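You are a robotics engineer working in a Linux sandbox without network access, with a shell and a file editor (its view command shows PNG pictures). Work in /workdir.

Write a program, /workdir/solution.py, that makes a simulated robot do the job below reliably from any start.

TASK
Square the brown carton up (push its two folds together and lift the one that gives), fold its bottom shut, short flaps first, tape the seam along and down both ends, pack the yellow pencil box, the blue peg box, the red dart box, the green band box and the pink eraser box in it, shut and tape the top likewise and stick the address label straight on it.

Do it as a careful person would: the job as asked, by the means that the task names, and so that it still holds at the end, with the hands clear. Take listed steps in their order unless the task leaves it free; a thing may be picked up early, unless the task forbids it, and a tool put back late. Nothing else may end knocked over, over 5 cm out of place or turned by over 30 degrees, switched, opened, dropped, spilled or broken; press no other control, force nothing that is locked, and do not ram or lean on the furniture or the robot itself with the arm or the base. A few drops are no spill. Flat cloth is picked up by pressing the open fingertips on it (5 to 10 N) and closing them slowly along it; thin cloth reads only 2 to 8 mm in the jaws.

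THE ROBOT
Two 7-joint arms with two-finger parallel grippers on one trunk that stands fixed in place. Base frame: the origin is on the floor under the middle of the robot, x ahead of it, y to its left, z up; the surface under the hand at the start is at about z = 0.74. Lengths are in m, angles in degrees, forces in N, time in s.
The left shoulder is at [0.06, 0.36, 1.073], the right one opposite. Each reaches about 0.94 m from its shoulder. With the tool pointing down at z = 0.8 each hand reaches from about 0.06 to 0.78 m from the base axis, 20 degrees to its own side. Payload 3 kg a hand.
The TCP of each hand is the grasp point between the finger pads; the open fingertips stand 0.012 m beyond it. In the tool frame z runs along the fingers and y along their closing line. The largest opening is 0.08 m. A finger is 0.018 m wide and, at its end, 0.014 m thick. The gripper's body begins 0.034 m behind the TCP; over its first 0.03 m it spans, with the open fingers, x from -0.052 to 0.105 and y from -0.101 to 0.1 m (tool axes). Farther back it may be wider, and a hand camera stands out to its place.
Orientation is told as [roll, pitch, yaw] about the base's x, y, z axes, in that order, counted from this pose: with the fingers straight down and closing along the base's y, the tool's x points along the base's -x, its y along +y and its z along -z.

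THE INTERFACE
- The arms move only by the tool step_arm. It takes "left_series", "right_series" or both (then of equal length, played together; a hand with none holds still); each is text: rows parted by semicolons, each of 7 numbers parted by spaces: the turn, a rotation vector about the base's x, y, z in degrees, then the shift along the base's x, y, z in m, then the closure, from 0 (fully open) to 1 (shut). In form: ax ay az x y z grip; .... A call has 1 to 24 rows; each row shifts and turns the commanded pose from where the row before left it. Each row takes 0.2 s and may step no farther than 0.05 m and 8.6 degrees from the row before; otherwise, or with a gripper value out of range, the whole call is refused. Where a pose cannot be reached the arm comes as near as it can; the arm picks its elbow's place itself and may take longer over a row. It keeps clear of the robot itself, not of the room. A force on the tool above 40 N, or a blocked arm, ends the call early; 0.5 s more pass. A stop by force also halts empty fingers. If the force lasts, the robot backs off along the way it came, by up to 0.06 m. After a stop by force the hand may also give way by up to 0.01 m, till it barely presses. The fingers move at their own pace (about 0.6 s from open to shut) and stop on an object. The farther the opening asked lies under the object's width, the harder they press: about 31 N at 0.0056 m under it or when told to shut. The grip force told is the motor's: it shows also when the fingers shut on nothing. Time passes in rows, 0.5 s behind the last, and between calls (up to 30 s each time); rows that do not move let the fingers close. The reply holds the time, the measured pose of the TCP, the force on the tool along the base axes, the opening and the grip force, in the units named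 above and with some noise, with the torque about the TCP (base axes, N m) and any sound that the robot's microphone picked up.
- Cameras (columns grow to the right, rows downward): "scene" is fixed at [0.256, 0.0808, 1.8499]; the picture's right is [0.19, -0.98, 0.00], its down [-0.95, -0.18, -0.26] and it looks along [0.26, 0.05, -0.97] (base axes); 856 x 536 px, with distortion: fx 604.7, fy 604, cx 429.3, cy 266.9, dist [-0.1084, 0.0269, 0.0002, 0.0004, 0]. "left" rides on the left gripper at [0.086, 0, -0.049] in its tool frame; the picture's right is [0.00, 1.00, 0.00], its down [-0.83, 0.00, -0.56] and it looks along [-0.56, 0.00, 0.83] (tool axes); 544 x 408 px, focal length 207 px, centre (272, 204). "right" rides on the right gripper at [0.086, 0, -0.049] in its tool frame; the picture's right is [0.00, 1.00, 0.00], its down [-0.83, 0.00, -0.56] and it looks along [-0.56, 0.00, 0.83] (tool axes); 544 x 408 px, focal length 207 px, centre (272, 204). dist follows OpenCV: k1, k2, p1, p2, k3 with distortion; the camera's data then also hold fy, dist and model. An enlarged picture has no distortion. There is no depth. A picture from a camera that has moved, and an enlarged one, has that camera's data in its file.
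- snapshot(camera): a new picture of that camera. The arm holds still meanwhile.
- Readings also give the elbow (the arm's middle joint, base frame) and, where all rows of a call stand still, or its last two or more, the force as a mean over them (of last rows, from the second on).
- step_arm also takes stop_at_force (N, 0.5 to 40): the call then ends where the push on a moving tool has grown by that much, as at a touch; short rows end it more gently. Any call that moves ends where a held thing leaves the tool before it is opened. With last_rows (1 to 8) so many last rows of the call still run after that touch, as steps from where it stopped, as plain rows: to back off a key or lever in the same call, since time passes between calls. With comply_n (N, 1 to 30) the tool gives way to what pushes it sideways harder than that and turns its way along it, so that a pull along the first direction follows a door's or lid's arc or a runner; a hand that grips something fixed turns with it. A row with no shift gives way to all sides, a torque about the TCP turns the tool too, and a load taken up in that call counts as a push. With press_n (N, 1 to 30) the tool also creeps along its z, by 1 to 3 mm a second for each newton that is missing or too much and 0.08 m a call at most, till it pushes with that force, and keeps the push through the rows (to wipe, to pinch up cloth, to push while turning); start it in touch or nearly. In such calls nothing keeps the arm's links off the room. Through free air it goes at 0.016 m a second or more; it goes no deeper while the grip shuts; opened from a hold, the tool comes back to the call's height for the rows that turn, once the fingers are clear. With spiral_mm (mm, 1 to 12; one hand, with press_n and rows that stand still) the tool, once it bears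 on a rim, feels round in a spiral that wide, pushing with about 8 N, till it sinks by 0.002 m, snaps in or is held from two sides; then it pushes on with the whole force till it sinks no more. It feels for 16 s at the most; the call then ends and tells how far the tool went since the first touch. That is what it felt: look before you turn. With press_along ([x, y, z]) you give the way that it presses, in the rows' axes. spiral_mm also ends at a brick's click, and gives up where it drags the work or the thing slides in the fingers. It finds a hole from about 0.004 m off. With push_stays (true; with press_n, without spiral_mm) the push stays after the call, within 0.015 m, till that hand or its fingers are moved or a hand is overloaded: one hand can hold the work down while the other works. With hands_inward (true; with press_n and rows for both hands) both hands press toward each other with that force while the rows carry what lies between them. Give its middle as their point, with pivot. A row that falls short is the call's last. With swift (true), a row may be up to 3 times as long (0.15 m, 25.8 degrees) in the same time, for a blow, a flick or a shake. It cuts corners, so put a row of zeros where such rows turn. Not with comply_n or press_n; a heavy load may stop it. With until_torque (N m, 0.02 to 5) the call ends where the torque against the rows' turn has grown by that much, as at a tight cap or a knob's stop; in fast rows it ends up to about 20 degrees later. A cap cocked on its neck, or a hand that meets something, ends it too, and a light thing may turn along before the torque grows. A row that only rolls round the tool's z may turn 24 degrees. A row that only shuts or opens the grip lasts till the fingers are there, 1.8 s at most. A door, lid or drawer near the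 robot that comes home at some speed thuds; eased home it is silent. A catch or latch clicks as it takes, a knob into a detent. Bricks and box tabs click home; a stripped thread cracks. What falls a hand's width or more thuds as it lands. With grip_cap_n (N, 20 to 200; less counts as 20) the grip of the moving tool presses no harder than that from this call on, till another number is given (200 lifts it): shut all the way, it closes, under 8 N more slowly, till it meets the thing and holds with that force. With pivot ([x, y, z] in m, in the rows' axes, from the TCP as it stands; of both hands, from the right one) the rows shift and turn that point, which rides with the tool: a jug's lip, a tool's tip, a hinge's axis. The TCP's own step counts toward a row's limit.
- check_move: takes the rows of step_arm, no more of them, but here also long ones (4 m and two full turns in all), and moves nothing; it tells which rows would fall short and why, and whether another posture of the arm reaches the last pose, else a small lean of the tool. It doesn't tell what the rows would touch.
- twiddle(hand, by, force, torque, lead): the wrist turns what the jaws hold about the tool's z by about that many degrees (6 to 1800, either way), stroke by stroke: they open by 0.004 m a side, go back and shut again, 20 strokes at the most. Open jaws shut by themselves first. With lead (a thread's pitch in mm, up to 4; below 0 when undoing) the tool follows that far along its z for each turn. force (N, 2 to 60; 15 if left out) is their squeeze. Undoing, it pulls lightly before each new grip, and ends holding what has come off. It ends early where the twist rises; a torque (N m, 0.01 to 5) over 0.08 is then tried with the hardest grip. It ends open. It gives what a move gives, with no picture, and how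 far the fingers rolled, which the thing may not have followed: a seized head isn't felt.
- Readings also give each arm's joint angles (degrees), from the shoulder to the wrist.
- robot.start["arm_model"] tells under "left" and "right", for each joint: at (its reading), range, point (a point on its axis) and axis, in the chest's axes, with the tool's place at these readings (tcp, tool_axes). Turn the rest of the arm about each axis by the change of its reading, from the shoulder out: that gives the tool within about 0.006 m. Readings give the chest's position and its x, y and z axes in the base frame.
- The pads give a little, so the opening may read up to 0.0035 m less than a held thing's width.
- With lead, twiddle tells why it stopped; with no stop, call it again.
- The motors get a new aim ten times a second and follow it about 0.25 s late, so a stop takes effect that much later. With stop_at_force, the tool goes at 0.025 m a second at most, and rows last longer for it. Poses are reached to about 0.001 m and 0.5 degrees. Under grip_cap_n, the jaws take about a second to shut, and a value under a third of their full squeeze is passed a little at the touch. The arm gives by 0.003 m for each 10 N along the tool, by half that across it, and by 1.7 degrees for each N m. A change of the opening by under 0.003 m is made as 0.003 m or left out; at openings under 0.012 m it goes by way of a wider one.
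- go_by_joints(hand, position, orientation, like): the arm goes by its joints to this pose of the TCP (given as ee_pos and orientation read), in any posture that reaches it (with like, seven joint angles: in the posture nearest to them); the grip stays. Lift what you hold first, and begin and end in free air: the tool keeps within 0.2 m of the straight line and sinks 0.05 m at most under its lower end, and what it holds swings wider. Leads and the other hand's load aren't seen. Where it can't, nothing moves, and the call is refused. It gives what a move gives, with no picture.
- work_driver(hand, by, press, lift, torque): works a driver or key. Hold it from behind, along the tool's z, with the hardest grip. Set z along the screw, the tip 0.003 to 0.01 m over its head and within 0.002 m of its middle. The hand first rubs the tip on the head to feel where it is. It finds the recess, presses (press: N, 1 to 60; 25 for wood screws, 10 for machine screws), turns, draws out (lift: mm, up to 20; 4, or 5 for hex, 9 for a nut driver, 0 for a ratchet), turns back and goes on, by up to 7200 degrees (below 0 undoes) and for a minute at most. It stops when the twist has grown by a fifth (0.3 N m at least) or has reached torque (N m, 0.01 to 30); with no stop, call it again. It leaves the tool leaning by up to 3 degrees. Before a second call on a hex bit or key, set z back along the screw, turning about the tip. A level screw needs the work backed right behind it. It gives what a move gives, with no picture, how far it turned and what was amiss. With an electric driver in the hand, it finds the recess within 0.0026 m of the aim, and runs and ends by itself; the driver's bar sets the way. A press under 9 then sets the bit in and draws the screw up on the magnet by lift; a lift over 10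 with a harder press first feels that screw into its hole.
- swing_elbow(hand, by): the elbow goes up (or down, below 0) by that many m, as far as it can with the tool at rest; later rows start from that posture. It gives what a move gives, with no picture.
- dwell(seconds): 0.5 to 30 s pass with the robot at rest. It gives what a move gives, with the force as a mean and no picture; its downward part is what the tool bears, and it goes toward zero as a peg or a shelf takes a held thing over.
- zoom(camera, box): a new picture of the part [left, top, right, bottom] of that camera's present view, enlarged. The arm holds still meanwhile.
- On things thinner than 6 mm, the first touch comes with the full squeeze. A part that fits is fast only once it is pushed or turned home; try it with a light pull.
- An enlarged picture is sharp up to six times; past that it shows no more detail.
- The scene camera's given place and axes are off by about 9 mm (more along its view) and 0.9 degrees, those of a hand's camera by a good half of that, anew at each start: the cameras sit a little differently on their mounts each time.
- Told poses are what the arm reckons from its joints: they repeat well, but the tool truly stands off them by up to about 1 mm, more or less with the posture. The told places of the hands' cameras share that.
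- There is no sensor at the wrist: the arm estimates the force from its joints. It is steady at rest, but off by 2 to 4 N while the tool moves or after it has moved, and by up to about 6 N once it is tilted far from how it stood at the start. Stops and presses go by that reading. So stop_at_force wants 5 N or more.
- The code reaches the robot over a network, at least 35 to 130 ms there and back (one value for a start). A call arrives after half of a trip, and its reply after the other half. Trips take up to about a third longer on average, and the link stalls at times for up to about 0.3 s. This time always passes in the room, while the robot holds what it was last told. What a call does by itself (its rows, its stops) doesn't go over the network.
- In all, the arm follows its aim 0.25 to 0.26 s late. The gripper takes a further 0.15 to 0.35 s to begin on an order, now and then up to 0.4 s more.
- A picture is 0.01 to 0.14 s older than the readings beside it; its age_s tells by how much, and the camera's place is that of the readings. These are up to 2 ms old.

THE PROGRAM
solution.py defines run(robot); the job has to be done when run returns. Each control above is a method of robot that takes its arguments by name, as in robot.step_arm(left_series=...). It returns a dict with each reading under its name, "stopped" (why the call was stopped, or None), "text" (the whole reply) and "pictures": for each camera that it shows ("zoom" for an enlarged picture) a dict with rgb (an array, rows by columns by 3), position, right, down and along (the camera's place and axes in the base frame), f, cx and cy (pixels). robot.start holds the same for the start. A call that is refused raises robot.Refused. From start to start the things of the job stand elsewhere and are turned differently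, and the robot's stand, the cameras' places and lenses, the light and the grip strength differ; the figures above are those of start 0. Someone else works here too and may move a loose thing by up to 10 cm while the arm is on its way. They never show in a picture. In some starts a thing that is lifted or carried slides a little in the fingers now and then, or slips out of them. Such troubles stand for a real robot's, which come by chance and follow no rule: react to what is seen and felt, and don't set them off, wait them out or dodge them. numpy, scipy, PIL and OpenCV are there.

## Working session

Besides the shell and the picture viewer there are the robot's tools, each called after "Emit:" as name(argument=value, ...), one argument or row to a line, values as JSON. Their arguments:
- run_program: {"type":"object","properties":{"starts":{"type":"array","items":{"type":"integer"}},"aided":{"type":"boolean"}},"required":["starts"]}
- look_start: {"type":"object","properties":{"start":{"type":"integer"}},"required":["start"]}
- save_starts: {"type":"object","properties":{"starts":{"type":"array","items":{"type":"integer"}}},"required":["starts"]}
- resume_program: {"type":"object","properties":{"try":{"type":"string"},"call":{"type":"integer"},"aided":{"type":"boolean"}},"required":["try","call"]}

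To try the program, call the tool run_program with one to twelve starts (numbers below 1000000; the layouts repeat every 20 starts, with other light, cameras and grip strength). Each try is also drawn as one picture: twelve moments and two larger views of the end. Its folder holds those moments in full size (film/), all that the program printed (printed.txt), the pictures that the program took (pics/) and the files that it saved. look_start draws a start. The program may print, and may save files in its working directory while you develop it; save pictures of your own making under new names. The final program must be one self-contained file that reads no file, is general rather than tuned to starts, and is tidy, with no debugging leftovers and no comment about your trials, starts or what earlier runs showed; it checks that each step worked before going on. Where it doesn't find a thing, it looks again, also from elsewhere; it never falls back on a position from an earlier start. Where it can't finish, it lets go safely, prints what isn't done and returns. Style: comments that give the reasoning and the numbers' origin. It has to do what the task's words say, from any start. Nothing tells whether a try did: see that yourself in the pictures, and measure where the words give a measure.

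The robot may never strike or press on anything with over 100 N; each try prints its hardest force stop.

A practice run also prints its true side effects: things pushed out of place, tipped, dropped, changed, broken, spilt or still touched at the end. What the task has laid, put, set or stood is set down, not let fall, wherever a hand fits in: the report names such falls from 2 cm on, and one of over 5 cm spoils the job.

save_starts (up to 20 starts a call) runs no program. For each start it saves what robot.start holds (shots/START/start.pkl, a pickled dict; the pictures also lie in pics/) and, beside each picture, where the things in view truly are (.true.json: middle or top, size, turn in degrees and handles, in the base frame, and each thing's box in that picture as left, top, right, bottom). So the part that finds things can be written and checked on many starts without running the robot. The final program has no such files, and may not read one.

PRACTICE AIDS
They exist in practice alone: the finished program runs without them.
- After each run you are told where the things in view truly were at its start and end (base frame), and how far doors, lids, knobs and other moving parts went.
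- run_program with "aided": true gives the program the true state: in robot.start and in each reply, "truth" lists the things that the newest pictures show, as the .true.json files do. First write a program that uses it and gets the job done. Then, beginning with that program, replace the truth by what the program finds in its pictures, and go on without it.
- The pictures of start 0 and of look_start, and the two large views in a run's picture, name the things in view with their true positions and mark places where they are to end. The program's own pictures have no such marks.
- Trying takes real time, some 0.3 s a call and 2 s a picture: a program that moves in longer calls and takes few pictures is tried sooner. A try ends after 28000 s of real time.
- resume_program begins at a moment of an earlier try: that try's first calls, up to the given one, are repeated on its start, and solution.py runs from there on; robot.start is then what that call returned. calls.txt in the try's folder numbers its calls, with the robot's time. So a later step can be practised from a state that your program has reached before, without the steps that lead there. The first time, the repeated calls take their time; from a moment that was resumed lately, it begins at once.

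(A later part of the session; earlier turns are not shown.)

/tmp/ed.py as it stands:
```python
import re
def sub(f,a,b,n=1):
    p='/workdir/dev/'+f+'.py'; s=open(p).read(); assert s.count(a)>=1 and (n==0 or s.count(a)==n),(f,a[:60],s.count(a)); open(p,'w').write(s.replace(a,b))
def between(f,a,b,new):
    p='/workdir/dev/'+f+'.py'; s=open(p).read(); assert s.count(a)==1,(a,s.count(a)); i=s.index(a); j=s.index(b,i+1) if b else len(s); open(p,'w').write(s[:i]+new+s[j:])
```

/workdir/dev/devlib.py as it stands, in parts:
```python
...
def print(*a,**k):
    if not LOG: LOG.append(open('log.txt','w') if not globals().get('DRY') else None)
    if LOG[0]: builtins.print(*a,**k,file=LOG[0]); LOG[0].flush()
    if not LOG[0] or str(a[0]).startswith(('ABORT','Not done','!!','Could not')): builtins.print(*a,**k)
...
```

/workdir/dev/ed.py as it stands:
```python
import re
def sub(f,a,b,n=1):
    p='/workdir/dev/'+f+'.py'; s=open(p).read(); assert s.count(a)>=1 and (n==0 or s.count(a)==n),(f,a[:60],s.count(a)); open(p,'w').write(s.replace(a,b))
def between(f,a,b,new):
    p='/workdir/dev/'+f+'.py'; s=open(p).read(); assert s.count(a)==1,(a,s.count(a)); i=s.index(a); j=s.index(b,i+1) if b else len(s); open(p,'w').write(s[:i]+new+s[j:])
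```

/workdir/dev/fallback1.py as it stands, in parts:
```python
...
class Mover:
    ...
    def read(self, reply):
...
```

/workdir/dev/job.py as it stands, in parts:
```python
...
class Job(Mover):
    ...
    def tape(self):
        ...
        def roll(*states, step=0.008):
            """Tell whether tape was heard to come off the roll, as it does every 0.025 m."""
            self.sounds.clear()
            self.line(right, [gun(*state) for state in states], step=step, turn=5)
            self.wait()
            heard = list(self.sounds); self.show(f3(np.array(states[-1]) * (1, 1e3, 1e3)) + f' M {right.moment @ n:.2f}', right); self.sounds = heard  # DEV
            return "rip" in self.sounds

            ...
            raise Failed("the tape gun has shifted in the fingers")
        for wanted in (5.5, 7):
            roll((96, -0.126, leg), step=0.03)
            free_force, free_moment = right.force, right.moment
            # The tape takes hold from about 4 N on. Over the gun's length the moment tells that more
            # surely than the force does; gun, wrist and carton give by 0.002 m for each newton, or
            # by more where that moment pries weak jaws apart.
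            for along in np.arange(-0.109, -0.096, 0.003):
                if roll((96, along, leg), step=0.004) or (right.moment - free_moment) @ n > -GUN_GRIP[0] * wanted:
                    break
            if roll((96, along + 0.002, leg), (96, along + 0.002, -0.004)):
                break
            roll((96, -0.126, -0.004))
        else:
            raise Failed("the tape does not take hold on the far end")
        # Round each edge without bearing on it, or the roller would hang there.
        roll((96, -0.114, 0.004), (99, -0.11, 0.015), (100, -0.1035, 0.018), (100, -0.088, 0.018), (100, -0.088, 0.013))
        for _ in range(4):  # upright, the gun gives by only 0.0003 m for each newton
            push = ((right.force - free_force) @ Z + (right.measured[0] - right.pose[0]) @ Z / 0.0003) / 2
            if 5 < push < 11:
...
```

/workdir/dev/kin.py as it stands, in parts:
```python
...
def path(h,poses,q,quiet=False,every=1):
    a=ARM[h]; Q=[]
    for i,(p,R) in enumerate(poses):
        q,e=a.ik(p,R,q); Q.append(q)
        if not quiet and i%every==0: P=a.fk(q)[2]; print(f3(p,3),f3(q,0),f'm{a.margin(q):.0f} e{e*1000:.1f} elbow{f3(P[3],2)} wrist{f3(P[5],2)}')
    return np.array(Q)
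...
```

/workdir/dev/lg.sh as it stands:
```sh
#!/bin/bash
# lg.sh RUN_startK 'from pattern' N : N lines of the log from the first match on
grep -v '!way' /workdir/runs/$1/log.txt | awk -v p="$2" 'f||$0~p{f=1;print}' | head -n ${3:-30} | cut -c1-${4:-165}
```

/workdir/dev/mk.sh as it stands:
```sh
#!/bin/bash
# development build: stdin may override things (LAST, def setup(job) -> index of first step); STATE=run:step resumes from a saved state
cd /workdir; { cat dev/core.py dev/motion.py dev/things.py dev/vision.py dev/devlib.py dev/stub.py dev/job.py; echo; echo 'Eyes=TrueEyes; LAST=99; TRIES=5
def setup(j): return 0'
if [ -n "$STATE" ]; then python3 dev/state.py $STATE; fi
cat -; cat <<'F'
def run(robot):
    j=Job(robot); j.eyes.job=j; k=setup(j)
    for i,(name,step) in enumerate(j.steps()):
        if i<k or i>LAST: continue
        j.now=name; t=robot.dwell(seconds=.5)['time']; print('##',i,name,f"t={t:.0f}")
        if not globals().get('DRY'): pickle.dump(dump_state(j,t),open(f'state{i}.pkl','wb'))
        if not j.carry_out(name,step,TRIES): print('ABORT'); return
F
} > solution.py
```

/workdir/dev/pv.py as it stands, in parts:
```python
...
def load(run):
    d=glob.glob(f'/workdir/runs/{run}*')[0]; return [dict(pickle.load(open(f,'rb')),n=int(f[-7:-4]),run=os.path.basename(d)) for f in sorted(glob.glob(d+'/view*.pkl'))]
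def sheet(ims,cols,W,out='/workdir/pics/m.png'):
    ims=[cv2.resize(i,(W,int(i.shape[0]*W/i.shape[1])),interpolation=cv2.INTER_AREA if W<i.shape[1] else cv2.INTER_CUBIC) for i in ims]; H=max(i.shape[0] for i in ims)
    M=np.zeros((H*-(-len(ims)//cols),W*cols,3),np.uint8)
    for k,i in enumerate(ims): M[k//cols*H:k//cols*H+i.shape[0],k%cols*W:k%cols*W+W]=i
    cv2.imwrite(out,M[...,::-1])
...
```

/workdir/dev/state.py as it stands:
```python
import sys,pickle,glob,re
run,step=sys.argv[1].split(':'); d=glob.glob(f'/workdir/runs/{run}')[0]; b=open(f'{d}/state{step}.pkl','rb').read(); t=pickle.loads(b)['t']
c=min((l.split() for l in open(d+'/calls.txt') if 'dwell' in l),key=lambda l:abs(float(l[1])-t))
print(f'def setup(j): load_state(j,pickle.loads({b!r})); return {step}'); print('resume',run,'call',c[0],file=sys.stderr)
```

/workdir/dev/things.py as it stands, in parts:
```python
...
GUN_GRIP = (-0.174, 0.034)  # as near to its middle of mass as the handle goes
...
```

Emit:
run_program(
  starts=[108,109,110,111],
  aided=true,
)

```text
start 108: the program ran to its end; ended at 820 s after 458 calls; force stops 0; side effects: none; picture: runs/099_start108/film.png
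truly, at the start (base frame, m): brown carton middle [0.478, 0.02, 0.742], turned -90.0 degrees; yellow pencil box middle [0.41, 0.441, 0.754], turned 4.0 degrees; brown carton inside top [0.438, 0.02, 0.813], turned -90.0 degrees; blue peg box middle [0.413, 0.356, 0.76], turned 4.0 degrees; red dart box middle [0.423, 0.272, 0.755], turned 4.0 degrees; green band box middle [0.521, 0.415, 0.761], turned 4.0 degrees; pink eraser box middle [0.529, 0.315, 0.757], turned 4.0 degrees; address label middle [0.522, -0.485, 0.815], turned -90.0 degrees; brown carton back top flap middle [0.559, -0.12, 0.751], turned to 0.0 degrees (shut 90.0, open 0.0); brown carton back wall middle [0.478, -0.12, 0.751], turned to 178.0 degrees (shut 90.0, open 0.0); brown carton right top flap middle [0.555, -0.15, 0.744], turned to -0.0 degrees (shut 90.0, open 0.0); brown carton right wall middle [0.478, -0.15, 0.744], turned to 2.0 degrees (shut 90.0, open 0.0); brown carton back bottom flap middle [0.397, -0.12, 0.751], turned to 0.0 degrees (shut 90.0, open 0.0); brown carton right bottom flap middle [0.401, -0.15, 0.744], turned to -0.0 degrees (shut 90.0, open 0.0); brown carton front top flap middle [0.559, 0.02, 0.742], turned to 0.0 degrees (shut 90.0, open 0.0); carton leaflet middle [0.788, -0.055, 0.873], turned -90.0 degrees
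truly, at the end (base frame, m): brown carton middle [0.474, 0.119, 0.787], turned -2.0 degrees; yellow pencil box middle [0.515, 0.045, 0.757], turned -92.0 degrees; brown carton inside top [0.472, 0.048, 0.748], turned -2.0 degrees; blue peg box middle [0.467, 0.046, 0.76], turned -93.0 degrees; red dart box middle [0.423, 0.047, 0.758], turned -92.0 degrees; green band box middle [0.513, 0.044, 0.784], turned -92.0 degrees; pink eraser box middle [0.425, 0.046, 0.782], turned -93.0 degrees; address label middle [0.475, 0.023, 0.835], turned -93.0 degrees; label feeder middle [0.548, -0.485, 0.777], turned -90.0 degrees; grey stock tray middle [0.463, 0.36, 0.746], turned 4.0 degrees; brown carton front top flap middle [0.473, 0.084, 0.833], turned to 90.1 degrees (shut 90.0, open 0.0); red tape gun middle [0.504, -0.295, 0.769], turned 0.0 degrees; brown carton left top flap middle [0.406, 0.05, 0.829], turned to 89.8 degrees (shut 90.0, open 0.0); brown carton right top flap middle [0.538, 0.045, 0.829], turned to 89.8 degrees (shut 90.0, open 0.0); brown carton back top flap middle [0.471, 0.011, 0.833], turned to 90.1 degrees (shut 90.0, open 0.0); brown carton left wall middle [0.37, 0.051, 0.787], turned to 89.8 degrees (shut 90.0, open 0.0)
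truly, parts that move: brown carton back top flap turns from 90 (shut) to 0 (open) degrees: 0 at the start, -0.1 to 90.3 on the way, 90.1 at the end; brown carton back wall turns from 90 (shut) to 0 (open) degrees: 178 at the start, 45 to 178 on the way, 90.2 at the end; brown carton right top flap turns from 90 (shut) to 0 (open) degrees: -0 at the start, -0 to 107.9 on the way, 89.8 at the end; brown carton right wall turns from 90 (shut) to 0 (open) degrees: 2 at the start, 2 to 135 on the way, 89.8 at the end; brown carton back bottom flap turns from 90 (shut) to 0 (open) degrees: 0 at the start, -1.1 to 90.1 on the way, 90 at the end; brown carton right bottom flap turns from 90 (shut) to 0 (open) degrees: -0 at the start, -0 to 107.7 on the way, 89.7 at the end; brown carton front top flap turns from 90 (shut) to 0 (open) degrees: 0 at the start, -0.3 to 90.2 on the way, 90.1 at the end; brown carton front bottom flap turns from 90 (shut) to 0 (open) degrees: 0 at the start, -1.2 to 90.1 on the way, 90 at the end
Could not pack the yellow pencil box: the left arm finds no clear way to [0.51 0.05 0.96]

start 109: the program ran to its end; ended at 795 s after 447 calls; force stops 0; side effects: none; picture: runs/099_start109/film.png
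truly, at the start (base frame, m): brown carton middle [0.457, 0.045, 0.742], turned -64.0 degrees; yellow pencil box middle [0.563, 0.292, 0.754], turned -157.0 degrees; brown carton inside top [0.421, 0.028, 0.813], turned -64.0 degrees; blue peg box middle [0.532, 0.371, 0.76], turned -157.0 degrees; red dart box middle [0.496, 0.448, 0.755], turned -157.0 degrees; green band box middle [0.449, 0.281, 0.761], turned -157.0 degrees; pink eraser box middle [0.41, 0.373, 0.757], turned -157.0 degrees; address label middle [0.535, -0.513, 0.815], turned -82.0 degrees; brown carton back top flap middle [0.59, -0.046, 0.751], turned to 0.0 degrees (shut 90.0, open 0.0); brown carton back wall middle [0.517, -0.081, 0.751], turned to 178.0 degrees (shut 90.0, open 0.0); brown carton front top flap middle [0.53, 0.08, 0.742], turned to 0.0 degrees (shut 90.0, open 0.0); carton leaflet middle [0.817, 0.05, 0.873], turned -96.0 degrees; brown carton back bottom flap middle [0.444, -0.116, 0.751], turned to 0.0 degrees (shut 90.0, open 0.0); brown carton left top flap middle [0.513, 0.106, 0.748], turned to 0.0 degrees (shut 90.0, open 0.0); brown carton left wall middle [0.444, 0.072, 0.748], turned to 2.0 degrees (shut 90.0, open 0.0); grey stock tray middle [0.486, 0.352, 0.746], turned -157.0 degrees
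truly, at the end (base frame, m): brown carton middle [0.495, 0.121, 0.787], turned -3.0 degrees; yellow pencil box middle [0.536, 0.046, 0.757], turned 87.0 degrees; brown carton inside top [0.491, 0.049, 0.748], turned -3.0 degrees; blue peg box middle [0.488, 0.048, 0.76], turned 87.0 degrees; red dart box middle [0.441, 0.05, 0.758], turned 87.0 degrees; green band box middle [0.535, 0.044, 0.784], turned 87.0 degrees; pink eraser box middle [0.444, 0.05, 0.782], turned 86.0 degrees; address label middle [0.495, 0.025, 0.835], turned -92.0 degrees; red tape gun middle [0.481, -0.314, 0.769], turned -9.0 degrees; label feeder middle [0.561, -0.509, 0.777], turned -82.0 degrees; grey stock tray middle [0.486, 0.352, 0.746], turned -157.0 degrees; brown carton front top flap middle [0.493, 0.085, 0.833], turned to 90.0 degrees (shut 90.0, open 0.0); brown carton left top flap middle [0.426, 0.053, 0.829], turned to 89.7 degrees (shut 90.0, open 0.0); brown carton right top flap middle [0.558, 0.046, 0.829], turned to 89.7 degrees (shut 90.0, open 0.0); brown carton back top flap middle [0.49, 0.013, 0.833], turned to 89.9 degrees (shut 90.0, open 0.0); brown carton left wall middle [0.39, 0.054, 0.787], turned to 89.6 degrees (shut 90.0, open 0.0)
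truly, parts that move: brown carton back top flap turns from 90 (shut) to 0 (open) degrees: 0 at the start, -0.3 to 90.1 on the way, 89.9 at the end; brown carton back wall turns from 90 (shut) to 0 (open) degrees: 178 at the start, 45 to 178 on the way, 90.4 at the end; brown carton front top flap turns from 90 (shut) to 0 (open) degrees: 0 at the start, -0.4 to 90.1 on the way, 90 at the end; brown carton back bottom flap turns from 90 (shut) to 0 (open) degrees: 0 at the start, -0.8 to 90.1 on the way, 90 at the end; brown carton left top flap turns from 90 (shut) to 0 (open) degrees: 0 at the start, 0 to 108 on the way, 89.7 at the end; brown carton left wall turns from 90 (shut) to 0 (open) degrees: 2 at the start, 2 to 135 on the way, 89.6 at the end; brown carton front bottom flap turns from 90 (shut) to 0 (open) degrees: 0 at the start, -1.2 to 90.1 on the way, 90 at the end; brown carton left bottom flap turns from 90 (shut) to 0 (open) degrees: 0 at the start, 0 to 108.7 on the way, 89.7 at the end

start 110: the program ran to its end; ended at 998 s after 582 calls; force stops 0; side effects: none; picture: runs/099_start110/film.png
truly, at the start (base frame, m): brown carton middle [0.442, 0.122, 0.742], turned -98.0 degrees; yellow pencil box middle [0.605, 0.3, 0.754], turned 178.0 degrees; brown carton inside top [0.403, 0.128, 0.813], turned -98.0 degrees; blue peg box middle [0.612, 0.385, 0.76], turned 178.0 degrees; red dart box middle [0.612, 0.47, 0.755], turned 178.0 degrees; green band box middle [0.498, 0.34, 0.761], turned 178.0 degrees; pink eraser box middle [0.502, 0.44, 0.757], turned 178.0 degrees; carton leaflet middle [0.728, -0.013, 0.873], turned -88.0 degrees; brown carton back top flap middle [0.502, -0.028, 0.751], turned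 to 0.0 degrees (shut 90.0, open 0.0); grey stock tray middle [0.562, 0.387, 0.746], turned 178.0 degrees; brown carton front top flap middle [0.523, 0.11, 0.742], turned to 0.0 degrees (shut 90.0, open 0.0); brown carton left top flap middle [0.523, 0.141, 0.748], turned to 0.0 degrees (shut 90.0, open 0.0); brown carton back wall middle [0.422, -0.016, 0.751], turned to 178.0 degrees (shut 90.0, open 0.0); brown carton left wall middle [0.447, 0.152, 0.748], turned to 2.0 degrees (shut 90.0, open 0.0); brown carton left bottom flap middle [0.37, 0.163, 0.748], turned to 0.0 degrees (shut 90.0, open 0.0); red tape gun middle [0.438, -0.26, 0.769], turned 6.0 degrees
truly, at the end (base frame, m): brown carton middle [0.449, 0.118, 0.787], turned -4.0 degrees; yellow pencil box middle [0.489, 0.042, 0.757], turned 86.0 degrees; brown carton inside top [0.444, 0.047, 0.748], turned -4.0 degrees; blue peg box middle [0.441, 0.045, 0.759], turned 87.0 degrees; red dart box middle [0.394, 0.049, 0.758], turned 85.0 degrees; green band box middle [0.487, 0.042, 0.784], turned 86.0 degrees; pink eraser box middle [0.396, 0.049, 0.782], turned 86.0 degrees; address label middle [0.445, 0.024, 0.835], turned -94.0 degrees; label feeder middle [0.428, -0.465, 0.777], turned -105.0 degrees; brown carton front top flap middle [0.447, 0.083, 0.833], turned to 90.2 degrees (shut 90.0, open 0.0); red tape gun middle [0.448, -0.26, 0.769], turned 8.0 degrees; grey stock tray middle [0.562, 0.387, 0.746], turned 178.0 degrees; brown carton left top flap middle [0.379, 0.051, 0.829], turned to 89.9 degrees (shut 90.0, open 0.0); brown carton right top flap middle [0.511, 0.042, 0.829], turned to 89.9 degrees (shut 90.0, open 0.0); brown carton back top flap middle [0.442, 0.011, 0.833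], turned to 90.2 degrees (shut 90.0, open 0.0); brown carton left wall middle [0.343, 0.054, 0.787], turned to 89.7 degrees (shut 90.0, open 0.0)
truly, parts that move: brown carton back top flap turns from 90 (shut) to 0 (open) degrees: 0 at the start, 0 to 90.3 on the way, 90.2 at the end; brown carton front top flap turns from 90 (shut) to 0 (open) degrees: 0 at the start, -0.3 to 90.3 on the way, 90.2 at the end; brown carton left top flap turns from 90 (shut) to 0 (open) degrees: 0 at the start, 0 to 109.1 on the way, 89.9 at the end; brown carton back wall turns from 90 (shut) to 0 (open) degrees: 178 at the start, 45 to 178 on the way, 90.3 at the end; brown carton left wall turns from 90 (shut) to 0 (open) degrees: 2 at the start, 2 to 135 on the way, 89.7 at the end; brown carton left bottom flap turns from 90 (shut) to 0 (open) degrees: 0 at the start, 0 to 108.8 on the way, 89.7 at the end; brown carton back bottom flap turns from 90 (shut) to 0 (open) degrees: 0 at the start, -0.9 to 90.3 on the way, 90 at the end; brown carton front bottom flap turns from 90 (shut) to 0 (open) degrees: 0 at the start, -1.2 to 90.3 on the way, 90 at the end
Could not tape the bottom: the tape does not take hold on the far end

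start 111: the program ran to its end; ended at 886 s after 485 calls; force stops 0; side effects: none; picture: runs/099_start111/film.png
truly, at the start (base frame, m): brown carton middle [0.445, 0.065, 0.742], turned -50.0 degrees; yellow pencil box middle [0.645, 0.355, 0.754], turned -102.0 degrees; brown carton inside top [0.415, 0.039, 0.813], turned -50.0 degrees; blue peg box middle [0.562, 0.376, 0.76], turned -102.0 degrees; red dart box middle [0.479, 0.391, 0.755], turned -102.0 degrees; green band box middle [0.588, 0.256, 0.761], turned -102.0 degrees; pink eraser box middle [0.49, 0.277, 0.757], turned -102.0 degrees; address label middle [0.484, -0.485, 0.815], turned -77.0 degrees; grey stock tray middle [0.552, 0.327, 0.746], turned -102.0 degrees; brown carton back wall middle [0.536, -0.042, 0.751], turned to 178.0 degrees (shut 90.0, open 0.0); red tape gun middle [0.493, -0.31, 0.769], turned -1.0 degrees; brown carton back bottom flap middle [0.474, -0.094, 0.751], turned to 0.0 degrees (shut 90.0, open 0.0); brown carton back top flap middle [0.598, 0.011, 0.751], turned to 0.0 degrees (shut 90.0, open 0.0); brown carton left top flap middle [0.485, 0.138, 0.748], turned to 0.0 degrees (shut 90.0, open 0.0); carton leaflet middle [0.831, 0.004, 0.873], turned -90.0 degrees; brown carton front top flap middle [0.507, 0.118, 0.742], turned to 0.0 degrees (shut 90.0, open 0.0)
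truly, at the end (base frame, m): brown carton middle [0.503, 0.122, 0.787], turned -4.0 degrees; yellow pencil box middle [0.543, 0.045, 0.757], turned -94.0 degrees; brown carton inside top [0.498, 0.05, 0.748], turned -4.0 degrees; blue peg box middle [0.494, 0.049, 0.76], turned -94.0 degrees; red dart box middle [0.447, 0.053, 0.758], turned -93.0 degrees; green band box middle [0.542, 0.045, 0.784], turned -94.0 degrees; pink eraser box middle [0.448, 0.053, 0.782], turned -94.0 degrees; address label middle [0.498, 0.026, 0.835], turned -94.0 degrees; label feeder middle [0.509, -0.479, 0.777], turned -77.0 degrees; brown carton front top flap middle [0.5, 0.086, 0.833], turned to 90.0 degrees (shut 90.0, open 0.0); red tape gun middle [0.495, -0.292, 0.769], turned 0.0 degrees; grey stock tray middle [0.552, 0.327, 0.746], turned -102.0 degrees; brown carton left top flap middle [0.432, 0.055, 0.829], turned to 89.7 degrees (shut 90.0, open 0.0); brown carton right top flap middle [0.564, 0.045, 0.829], turned to 89.7 degrees (shut 90.0, open 0.0); brown carton back top flap middle [0.495, 0.014, 0.833], turned to 90.0 degrees (shut 90.0, open 0.0); brown carton left wall middle [0.396, 0.057, 0.787], turned to 89.7 degrees (shut 90.0, open 0.0)
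truly, parts that move: brown carton back wall turns from 90 (shut) to 0 (open) degrees: 178 at the start, 45 to 178 on the way, 90.3 at the end; brown carton back bottom flap turns from 90 (shut) to 0 (open) degrees: 0 at the start, -0.6 to 90.1 on the way, 90 at the end; brown carton back top flap turns from 90 (shut) to 0 (open) degrees: 0 at the start, -1 to 90.1 on the way, 90 at the end; brown carton left top flap turns from 90 (shut) to 0 (open) degrees: 0 at the start, 0 to 108.3 on the way, 89.7 at the end; brown carton front top flap turns from 90 (shut) to 0 (open) degrees: 0 at the start, -0.3 to 90.1 on the way, 90 at the end; brown carton left wall turns from 90 (shut) to 0 (open) degrees: 2 at the start, 2 to 135 on the way, 89.7 at the end; brown carton front bottom flap turns from 90 (shut) to 0 (open) degrees: 0 at the start, -1.2 to 90.1 on the way, 90 at the end; brown carton left bottom flap turns from 90 (shut) to 0 (open) degrees: 0 at the start, 0 to 108.8 on the way, 89.7 at the end
```

```bash
cd /workdir; for s in 108 109 110 111; do echo "= $s"; grep -n '!' runs/099_start$s/log.txt | grep -v '!way' | cut -c1-170 | head -12; done; dev/lg.sh 099_start108 '^## 7' 22; dev/lg.sh 099_start110 '^## 4' 36 130
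```

```text
= 108
51:  !plan right tape (1.62,16.38,2.94,7.86,0.29) (0.4,0.0,0.4,1.0,1.0) (-31,55,78,96,66,39,63) -> (-41,61,84,120,79,31,43)
82:  !plan left reach_box (0.36,0.51,2.28,1.65,4.75) (0.9,0.9,0.3,0.9,1.0) (-78,-80,101,165,111,61,-39) -> (-74,-80,83,167,92,65,-35)
91:  !audit left lim/wall/free/own/other (-0.79,0.53,3.04,3.33,11.44) (0.399,0.437,1.096) (13,-19,-15,133,162,-49,-144)
96:  !plan left reach_box (0.56,0.37,3.04,2.27,6.65) (0.7,0.1,0.0,0.7,1.0) (91,36,-88,161,67,40,-31) -> (76,33,-72,158,74,33,-36)
151:  !plan right tape (1.51,17.41,2.17,7.26,0.29) (0.4,1.0,0.4,1.0,1.0) (-37,57,77,106,74,38,49) -> (-43,64,79,125,87,32,28)
= 109
54:  !plan right tape (1.72,16.83,3.03,7.92,0.31) (0.4,1.0,0.0,1.0,1.0) (-31,53,76,96,70,40,61) -> (-42,58,83,119,84,33,40)
100:  !plan left reach_box (1.26,0.40,3.03,4.12,7.94) (0.7,0.0,0.0,0.7,1.0) (71,32,-74,147,56,37,-15) -> (71,32,-74,147,56,37,-15)
144:  !plan right tape (1.48,17.56,2.17,7.57,0.30) (0.4,1.0,0.4,1.0,1.0) (-36,57,76,104,75,37,49) -> (-42,65,79,122,88,31,27)
167:  !audit left lim/wall/free/own/other (2.79,2.73,3.03,8.33,-0.05) (0.440,0.031,0.869) (35,22,1,118,16,64,-109)
= 110
50:  !plan right tape (1.65,18.69,1.66,7.53,0.25) (0.4,1.0,0.4,1.0,1.0) (-34,55,81,101,70,36,59) -> (-43,62,87,122,84,28,37)
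77:  !plan right tape (1.61,18.61,1.71,7.53,0.25) (0.4,1.0,0.4,1.0,1.0) (-34,55,81,101,69,35,59) -> (-43,64,87,122,84,27,37)
193:  !plan right tape (1.39,19.53,1.96,6.71,0.25) (0.4,1.0,0.4,1.0,1.0) (-41,60,83,112,76,32,45) -> (-46,70,83,129,90,26,21)
230:  !plan left label (3.16,4.33,3.03,8.63,0.07) (1.0,1.0,0.0,1.0,0.5) (-5,29,41,110,-4,72,-97) -> (-4,32,39,111,-6,69,-97)
= 111
58:  !plan right tape (1.63,16.36,3.04,7.77,0.27) (0.4,0.0,0.0,1.0,1.0) (-31,55,78,97,66,40,63) -> (-42,61,84,121,79,32,43)
163:  !plan right tape (1.71,17.62,2.17,7.63,0.29) (0.4,1.0,0.4,1.0,1.0) (-34,52,72,103,81,41,47) -> (-40,58,75,122,94,38,26)
189:  !audit left lim/wall/free/own/other (2.84,2.62,3.04,8.37,-0.01) (0.446,0.032,0.869) (29,23,7,117,13,65,-108)
## 7 pack the yellow pencil box t=390
    yellow30 (0.408,0.442,0.753) -176 err (-1.5,0.8,-1.0) 0.2
  !plan left reach_box (0.36,0.51,2.28,1.65,4.75) (0.9,0.9,0.3,0.9,1.0) (-78,-80,101,165,111,61,-39) -> (-74,-80,83,167,92,65,-35)
   24.0 0.0 (0.30,0.16,-0.94)
    yellow31 (0.410,0.443,0.753) -175 err (0.5,1.7,-1.0) 0.8
[yellow pencil box] |L (408,442,767) e(0.0,-0.0,-0.5) F(-2.2,3.4,1.7) w44.4
Could not pack the yellow pencil box: the left arm finds no clear way to [0.51 0.05 0.96]
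[] |L (408,442,968) e(-0.5,0.1,0.0) F(-2.4,1.7,2.6) w44.4 |R (450,-420,1080) e(0.2,0.2,0.2) F(0.5,-0.7,1.7) w56.0
   q (10,-8,-14,143,158,-28,-137) (-11,-27,2,145,1,62,17)
    {} [[0.474, 0.121, 0.787], -3.0, 90]
  !audit left lim/wall/free/own/other (-0.79,0.53,3.04,3.33,11.44) (0.399,0.437,1.096) (13,-19,-15,133,162,-49,-144)
[laid] |L (409,442,768) e(0.5,-0.0,-0.2) F(-3.0,3.1,2.5) w44.4
   standing (0.468,0.049) d(0,-1) yaw -2.7 skew 0.1 (2,0,1,1) q0.75 err (-2.0,-0.5) 0.2 0.2 
    yellow33 (0.412,0.445,0.753) 27 err (-1.3,1.7,-1.0) 0.2
  !plan left reach_box (0.56,0.37,3.04,2.27,6.65) (0.7,0.1,0.0,0.7,1.0) (91,36,-88,161,67,40,-31) -> (76,33,-72,158,74,33,-36)
   0.0 0.02 (0.00,0.00,-1.00)
    yellow34 (0.412,0.444,0.753) 27 err (-0.7,1.3,-1.0) -0.2
[yellow pencil box] |L (394,435,765) e(0.0,-0.3,-0.3) F(0.0,2.5,1.2) w44.2
[let go] |L (515,67,873) e(0.3,0.3,-0.0) F(-0.9,0.7,2.2) w52.2 thud
   standing (0.468,0.049) d(-0,-1) yaw -3.0 skew -0.1 (2,0,1,0) q0.74 err (-2.0,-1.0) -0.0 0.1 
## 8 pack the blue peg box t=454
    blue37 (0.412,0.356,0.759) 4 err (-1.5,0.4,-1.0) -0.0
## 4 tape the bottom t=208
[shut] |L (405,62,918) e(0.5,-1.1,5.3) F(-0.8,0.3,13.6) w61.6
   standing (0.477,0.065) d(-2,2) yaw -0.7 skew 0.0 (90,90,90,90) q0.65 err (-1.0,1.7) -0.2 -0.2 
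   dark 0.71
    gun18 (0.404,-0.282,0.768) 7 
[gun 21.2] |R (404,-282,768) e(0.2,-0.3,0.1) F(0.2,-0.9,0.5) w21.8
  !plan right tape (1.65,18.69,1.66,7.53,0.25) (0.4,1.0,0.4,1.0,1.0) (-34,55,81,101,70,36,59) -> (-43,62,87,122,84,28,37)
   in hand (0.3,-0.1,-0.7)
[(96.0,-126.0,-39.0) M 0.18] |R (655,63,1035) e(-0.1,-0.4,0.1) F(0.5,-3.0,-5.8) w21.8
[(96.0,-109.0,-39.0) M 0.74] |R (639,62,1036) e(1.1,-1.2,0.6) F(5.3,-4.4,-3.9) w22.2 rip
[(96.0,-107.0,-4.0) M 0.58] |R (637,62,1070) e(1.0,-1.3,0.4) F(2.5,-2.4,-4.9) w22.2
[(96.0,-126.0,-4.0) M 0.06] |R (655,63,1070) e(-0.1,-0.7,-0.2) F(0.4,-3.6,-6.5) w21.8
[(96.0,-126.0,-39.0) M 0.09] |R (654,63,1035) e(-0.8,-0.7,0.1) F(0.9,-4.1,-3.7) w21.8
[(96.0,-109.0,-39.0) M 0.81] |R (639,62,1036) e(1.4,-1.4,0.6) F(3.9,-3.7,-5.5) w22.2
[(96.0,-106.0,-39.0) M 0.83] |R (636,62,1036) e(1.5,-1.6,1.1) F(5.2,-4.1,-6.0) w22.2
[(96.0,-103.0,-39.0) M 0.80] |R (634,62,1036) e(1.7,-1.6,0.9) F(5.4,-3.3,-6.8) w22.6
[(96.0,-100.0,-39.0) M 0.74] |R (630,62,1035) e(1.4,-1.9,0.2) F(5.5,-5.3,-4.8) w23.0
[(96.0,-97.0,-39.0) M 0.77] |R (628,62,1035) e(1.7,-2.0,0.3) F(5.5,-5.0,-3.3) w23.4
[(96.0,-95.0,-4.0) M 0.67] |R (625,62,1070) e(1.2,-1.8,0.1) F(5.8,-6.3,-4.7) w23.8
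[(96.0,-126.0,-4.0) M 0.09] |R (654,62,1070) e(-0.8,-0.9,-0.3) F(0.1,-4.1,-4.6) w21.8
Could not tape the bottom: the tape does not take hold on the far end
[] |L (405,62,918) e(0.3,-1.0,4.5) F(-1.4,0.6,10.4) w62.8 |R (654,62,1070) e(-0.8,-0.9,-0.3) F(0.1,-4.1,-4.6) w21.8
   q (39,-3,2,151,-19,24,58) (20,30,2,102,111,78,49)
    {} [[0.479, 0.135, 0.856], 179.0, 90]
[laid] |R (404,-281,768) e(-0.1,0.3,0.5) F(-0.6,-0.2,-0.2) w21.8 snap
   standing (0.477,0.065) d(0,1) yaw -0.9 skew 0.0 (85,85,52,55) q0.73 err (0.0,1.0) -0.2 -0.1 
[shut] |L (404,65,918) e(0.8,-1.3,4.9) F(-2.0,0.7,12.4) w62.0
   standing (0.476,0.067) d(-1,1) yaw -0.8 skew 0.0 (90,90,90,90) q0.64 err (-1.4,1.8) 0.1 0.1 
   dark 0.71
    gun24 (0.408,-0.282,0.768) 7 err (-0.8,0.7,0.0) 0.3
[gun 20.6] |R (407,-282,768) e(-0.5,-0.2,0.1) F(0.4,-2.2,1.3) w21.8
  !plan right tape (1.61,18.61,1.71,7.53,0.25) (0.4,1.0,0.4,1.0,1.0) (-34,55,81,101,69,35,59) -> (-43,64,87,122,84,27,37)
   in hand (-0.4,0.0,-0.0)
[(96.0,-126.0,-39.0) M 0.03] |R (654,65,1035) e(0.1,-0.1,-0.1) F(1.8,-3.2,-5.6) w21.8
[(96.0,-109.0,-39.0) M 0.57] |R (638,64,1036) e(1.1,-0.9,0.6) F(4.2,-4.3,-5.1) w22.2 rip
[(96.0,-107.0,-4.0) M 0.78] |R (636,64,1071) e(1.1,-1.5,0.6) F(5.0,-2.8,-6.2) w22.2
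```

```bash
cd /workdir; for f in runs/084_*/log.txt runs/099_*/log.txt; do awk '/^\[\(96.0,-1[01][0-9].0,-39|^\[\(96.0,-9[0-9].0,-39|^\[\(96.0,-1[01][0-9].0,-4.0|^\[\(96.0,-9[0-9].0,-4.0|^\[\(100.0,-88|^\[\(100.0,0.0/{ t=$1; sub(/\[\([0-9.]*,/,"",t); gsub(/\.0/,"",t); n=0; for(i=1;i<=NF;i++) if($i=="rip") n++; printf "%s%s:%d ", t, substr($3,1,4), n; if($1~/100.0,0.0/) print ""}' $f; done | cut -c1-200
```

```text
-109,-39)0.82:0 -106,-39)1.14:1 -104,-4)1.14:1 -88,13)0.08:1 0,13)0.08:2 
-109,-39)0.93:0 -106,-39)1.12:1 -104,-4)1.11:1 -88,13)0.32:1 -88,13)0.18:0 0,13)-0.0:2 
-109,-39)0.73:0 -106,-39)0.93:1 -104,-4)0.85:1 -88,13)-0.2:1 0,13)-0.2:2 
-109,-39)0.68:0 -106,-39)0.92:1 -104,-4)0.91:1 -88,13)-0.1:1 0,13)-0.2:2 
-109,-39)0.05:1 -107,-4)0.15:1 -88,13)-1.0:1 0,13)-1.1:2 
-109,-39)0.83:1 -107,-4)0.82:1 -88,13)0.84:0 -88,13)0.91:0 0,13)2.80:0 
-109,-39)0.41:1 -107,-4)0.65:1 -88,13)0.57:0 -88,13)0.60:0 0,13)2.65:0 
-109,-39)0.52:1 -107,-4)0.78:1 -88,13)-0.4:1 0,13)-0.4:2 
-109,-39)0.44:1 -107,-4)0.67:1 -88,13)-0.6:1 0,13)-0.5:2 
-109,-39)0.76:1 -107,-4)0.87:1 -88,13)-0.2:1 0,13)-0.3:2 
-109,-39)0.48:0 -106,-39)0.85:1 -104,-4)0.85:1 -88,13)-0.2:1 0,13)-0.3:2 
-109,-39)0.74:1 -107,-4)0.58:0 -109,-39)0.81:0 -106,-39)0.83:0 -103,-39)0.80:0 -100,-39)0.74:0 -97,-39)0.77:0 -95,-4)0.67:0 -109,-39)0.57:1 -107,-4)0.78:0 -109,-39)0.64:0 -106,-39)0.68:0 -103,-39)0.75
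-109,-39)0.60:0 -106,-39)0.63:1 -104,-4)0.58:0 -109,-39)0.76:0 -106,-39)0.71:0 -103,-39)0.80:0 -100,-39)0.82:0 -97,-39)0.84:1 -95,-4)0.82:1 -88,13)-0.4:1 -88,13)-0.2:0 0,13)-0.1:2 
-109,-39)0.68:1 -107,-4)0.74:1 -88,13)-0.3:1 0,13)-0.4:2 
-109,-39)0.44:0 -106,-39)0.82:1 -104,-4)0.70:1 -88,13)-0.4:1 0,13)-0.6:2 
```

```bash
cd /workdir; dev/lg.sh 099_start110 '^## 4' 62 125 | tail -28; python3 - <<'E'
import sys; sys.path.insert(0,'/workdir/dev'); from pv import *
V=load('099_start110'); o=[v for v in V if v['caller']=='check_tape' or (v['step'].startswith('tape') and v['caller']=='see_carton')]
print([(v['n'],v['caller'][:5],v['step'][-6:]) for v in o])
o=[v for v in o if v['caller']=='check_tape']
sheet([tag(v['pic']['rgb'],f"{v['n']} {v['step']}") for v in o],2,500)
E
```

```text
[(96.0,-109.0,-39.0) M 0.57] |R (638,64,1036) e(1.1,-0.9,0.6) F(4.2,-4.3,-5.1) w22.2 rip
[(96.0,-107.0,-4.0) M 0.78] |R (636,64,1071) e(1.1,-1.5,0.6) F(5.0,-2.8,-6.2) w22.2
[(96.0,-126.0,-4.0) M 0.11] |R (653,65,1070) e(-0.6,-0.3,-0.3) F(1.5,-2.1,-4.4) w21.8
[(96.0,-126.0,-39.0) M 0.04] |R (654,64,1034) e(-0.0,-0.7,-0.5) F(1.8,-3.8,-6.0) w21.8
[(96.0,-109.0,-39.0) M 0.64] |R (638,64,1035) e(1.0,-1.1,0.4) F(4.3,-4.8,-3.7) w22.2
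[(96.0,-106.0,-39.0) M 0.68] |R (635,64,1036) e(1.4,-1.2,0.5) F(5.3,-4.4,-3.7) w22.2
[(96.0,-103.0,-39.0) M 0.75] |R (632,64,1036) e(1.7,-1.1,0.8) F(6.0,-4.7,-3.7) w22.6
[(96.0,-100.0,-39.0) M 0.72] |R (630,65,1036) e(1.8,-1.0,0.8) F(5.4,-4.8,-4.8) w23.0
[(96.0,-97.0,-39.0) M 0.70] |R (626,64,1036) e(1.8,-1.1,0.9) F(6.0,-4.7,-3.9) w23.0
[(96.0,-95.0,-4.0) M 0.60] |R (623,64,1070) e(0.7,-1.4,0.1) F(4.9,-3.9,-4.0) w23.8 rip
[(100.0,-88.0,13.0) M -0.39] |R (627,65,1087) e(-0.2,-0.4,4.4) F(2.1,-5.3,3.8) w21.8 rip
[(100.0,-88.0,13.0) M -0.38] |R (627,65,1087) e(-0.3,-0.6,3.2) F(1.0,-5.2,2.2) w21.8
[(100.0,0.0,13.0) M -0.36] |R (539,67,1087) e(-0.5,-0.2,3.0) F(3.2,-4.7,1.6) w21.8 rip rip
[(55.0,60.0,12.0) M 0.55] |R (344,69,1080) e(0.9,-0.8,0.9) F(1.9,-4.8,2.0) w21.8 rip rip rip
   in hand (-2.5,0.0,-0.3)
[(25.0,100.0,13.0) M 0.25] |R (232,70,1022) e(0.4,-1.1,-0.5) F(2.6,-4.3,-0.5) w21.8 rip rip
[(22.0,118.0,-12.0) M -0.34] |R (208,71,990) e(0.3,-0.8,0.0) F(-1.4,-5.1,-4.9) w21.8 rip
[(22.0,112.0,-14.0) M -0.53] |R (214,71,987) e(-0.2,-0.6,-0.3) F(-2.9,-4.9,-3.8) w22.6 rip
[(22.0,112.0,-36.0) M -0.51] |R (213,70,966) e(-0.6,-0.9,0.2) F(-2.7,-5.3,-4.7) w22.6 rip
[(48.0,117.0,-36.0) M 0.02] |R (267,70,1022) e(0.5,-1.0,0.4) F(0.7,-5.3,-6.1) w22.6
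[(48.0,115.0,-36.0) M -0.02] |R (270,69,1022) e(0.8,-1.3,0.8) F(0.8,-3.7,-5.7) w22.6
[(50.0,114.0,-36.0) M -0.04] |R (275,69,1025) e(0.3,-1.1,-0.0) F(-0.1,-5.4,-4.3) w22.6
[(52.0,113.0,-36.0) M -0.14] |R (282,69,1028) e(0.1,-1.2,0.0) F(-0.4,-2.7,-3.8) w22.6 snap
[(60.0,140.0,70.0) M -0.10] |R (278,69,1144) e(0.7,-1.4,0.8) F(0.5,-4.5,-5.0) w22.6
[laid] |R (408,-282,768) e(-0.1,-0.1,0.2) F(1.1,-2.7,-2.4) w21.8
   standing (0.478,0.066) d(3,-0) yaw -0.1 skew 0.0 (90,90,90,90) q0.62 err (0.9,2.3) -0.1 -0.4 
## 5 lay the carton down t=451
[press] |L (428,153,867) e(0.6,7.0,-0.1) F(2.6,19.8,-1.2) w55.8 |R (428,-20,867) e(0.9,-7.0,-0.1) F(2.1,-17.7,1.9) w56.2
[(17, 'see_c', 'bottom'), (22, 'see_c', 'bottom'), (23, 'see_c', 'bottom'), (29, 'see_c', 'bottom'), (30, 'check', 'bottom'), (31, 'check', 'bottom'), (73, 'see_c', 'he top'), (79, 'see_c', 'he top'), (80, 'check', 'he top'), (81, 'check', 'he top')]
```

View /workdir/pics/m.png

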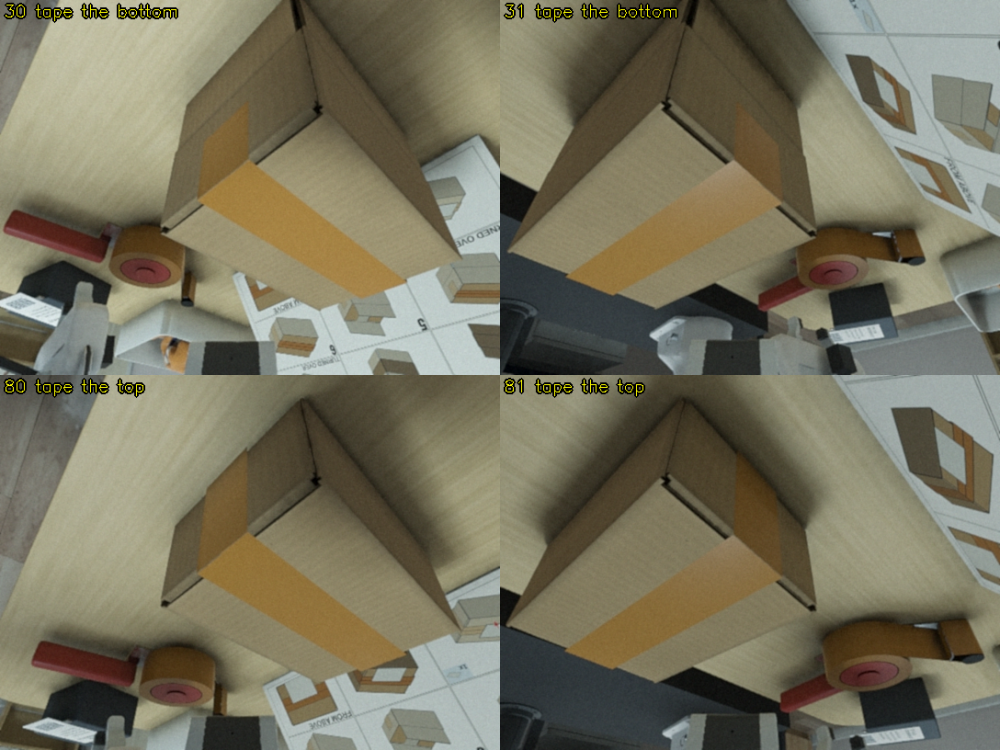

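```bash
cd /workdir; cat > /tmp/e1.py <<'E'
exec(open('/workdir/dev/ed.py').read())
sub('job','''                if roll((96, along, leg), step=0.004) or (right.moment - free_moment) @ n > -GUN_GRIP[0] * wanted:
                    break
            if roll((96, along + 0.002, leg), (96, along + 0.002, -0.004)):
                break''','''                stuck = roll((96, along, leg), step=0.004)
                if stuck or (right.moment - free_moment) @ n > -GUN_GRIP[0] * wanted:
                    break
            if roll((96, along + 0.002, leg), (96, along + 0.002, -0.004)) or stuck:
                break''')
sub('job','''as it does every 0.025 m."""''','''as it does about every 0.03 m."""''')
E
python3 /tmp/e1.py; echo 'LAST=4' | STATE=099_start110:4 dev/mk.sh
```

```text
resume 099_start110 call 95
```

Emit:
resume_program(
  try="099_start110",
  call=95,
  aided=true,
)

```text
start 110: the program ran to its end; ended at 941 s after 438 calls; force stops 0; side effects: none; picture: runs/100_start110/film.png
truly, at the start (base frame, m): brown carton middle [0.442, 0.122, 0.742], turned -98.0 degrees; yellow pencil box middle [0.605, 0.3, 0.754], turned 178.0 degrees; brown carton inside top [0.403, 0.128, 0.813], turned -98.0 degrees; blue peg box middle [0.612, 0.385, 0.76], turned 178.0 degrees; red dart box middle [0.612, 0.47, 0.755], turned 178.0 degrees; green band box middle [0.498, 0.34, 0.761], turned 178.0 degrees; pink eraser box middle [0.502, 0.44, 0.757], turned 178.0 degrees; carton leaflet middle [0.728, -0.013, 0.873], turned -88.0 degrees; brown carton back top flap middle [0.502, -0.028, 0.751], turned to 0.0 degrees (shut 90.0, open 0.0); grey stock tray middle [0.562, 0.387, 0.746], turned 178.0 degrees; brown carton front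 top flap middle [0.523, 0.11, 0.742], turned to 0.0 degrees (shut 90.0, open 0.0); brown carton left top flap middle [0.523, 0.141, 0.748], turned to 0.0 degrees (shut 90.0, open 0.0); brown carton back wall middle [0.422, -0.016, 0.751], turned to 178.0 degrees (shut 90.0, open 0.0); brown carton left wall middle [0.447, 0.152, 0.748], turned to 2.0 degrees (shut 90.0, open 0.0); brown carton left bottom flap middle [0.37, 0.163, 0.748], turned to 0.0 degrees (shut 90.0, open 0.0); red tape gun middle [0.438, -0.26, 0.769], turned 6.0 degrees
truly, at the end (base frame, m): brown carton middle [0.48, 0.132, 0.856], turned -178.0 degrees; yellow pencil box middle [0.605, 0.3, 0.754], turned 178.0 degrees; brown carton inside top [0.482, 0.06, 0.896], turned -178.0 degrees; blue peg box middle [0.612, 0.385, 0.76], turned 178.0 degrees; red dart box middle [0.612, 0.47, 0.755], turned 178.0 degrees; green band box middle [0.498, 0.34, 0.761], turned 178.0 degrees; pink eraser box middle [0.502, 0.44, 0.757], turned 178.0 degrees; address label middle [0.403, -0.458, 0.815], turned -105.0 degrees; brown carton front bottom flap middle [0.481, 0.096, 0.902], turned to 90.0 degrees (shut 90.0, open 0.0); label feeder middle [0.428, -0.465, 0.777], turned -105.0 degrees; brown carton right bottom flap middle [0.416, 0.057, 0.898], turned to 89.7 degrees (shut 90.0, open 0.0); brown carton left bottom flap middle [0.548, 0.063, 0.898], turned to 89.7 degrees (shut 90.0, open 0.0); brown carton back bottom flap middle [0.483, 0.024, 0.902], turned to 89.8 degrees (shut 90.0, open 0.0); brown carton right wall middle [0.38, 0.056, 0.856], turned to 89.5 degrees (shut 90.0, open 0.0); red tape gun middle [0.447, -0.26, 0.769], turned 9.0 degrees; brown carton front top flap middle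 [0.48, 0.131, 0.775], turned to 0.6 degrees (shut 90.0, open 0.0)
truly, parts that move: brown carton back top flap turns from 90 (shut) to 0 (open) degrees: 0 at the start, 0 to 1.6 on the way, 0.9 at the end; brown carton front top flap turns from 90 (shut) to 0 (open) degrees: 0 at the start, -0.3 to 2.9 on the way, 0.6 at the end; brown carton left top flap turns from 90 (shut) to 0 (open) degrees: 0 at the start, 0 to 0 on the way, 0 at the end; brown carton back wall turns from 90 (shut) to 0 (open) degrees: 178 at the start, 45 to 178 on the way, 90.5 at the end; brown carton left wall turns from 90 (shut) to 0 (open) degrees: 2 at the start, 2 to 135 on the way, 89.5 at the end; brown carton left bottom flap turns from 90 (shut) to 0 (open) degrees: 0 at the start, 0 to 108.8 on the way, 89.7 at the end; brown carton back bottom flap turns from 90 (shut) to 0 (open) degrees: 0 at the start, -0.9 to 90.3 on the way, 89.8 at the end; brown carton front bottom flap turns from 90 (shut) to 0 (open) degrees: 0 at the start, -1.2 to 90.3 on the way, 90 at the end
Could not tape the bottom: no tape shows on the far end
Could not tape the bottom: no tape shows on the far end
Could not tape the bottom: no tape shows on the far end
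Could not tape the bottom: no tape shows on the far end
Could not tape the bottom: no tape shows on the far end
ABORT
```

```bash
cd /workdir; dev/lg.sh 100_start110 '^\[gun' 12 125 | cut -c1-30,70-130; python3 - <<'E'
import sys; sys.path.insert(0,'/workdir/dev'); from pv import *
V=load('100_start110'); o=[v for v in V if v['caller']=='check_tape']
sheet([tag(v['pic']['rgb'],f"{v['n']} {v['step']}") for v in o],2,400)
E
```

```text
awk: warning: escape sequence `\[' treated as plain `['
awk: cmd. line:1: (FILENAME=- FNR=1) fatal: invalid regexp: unbalanced [: /^[gun/
```

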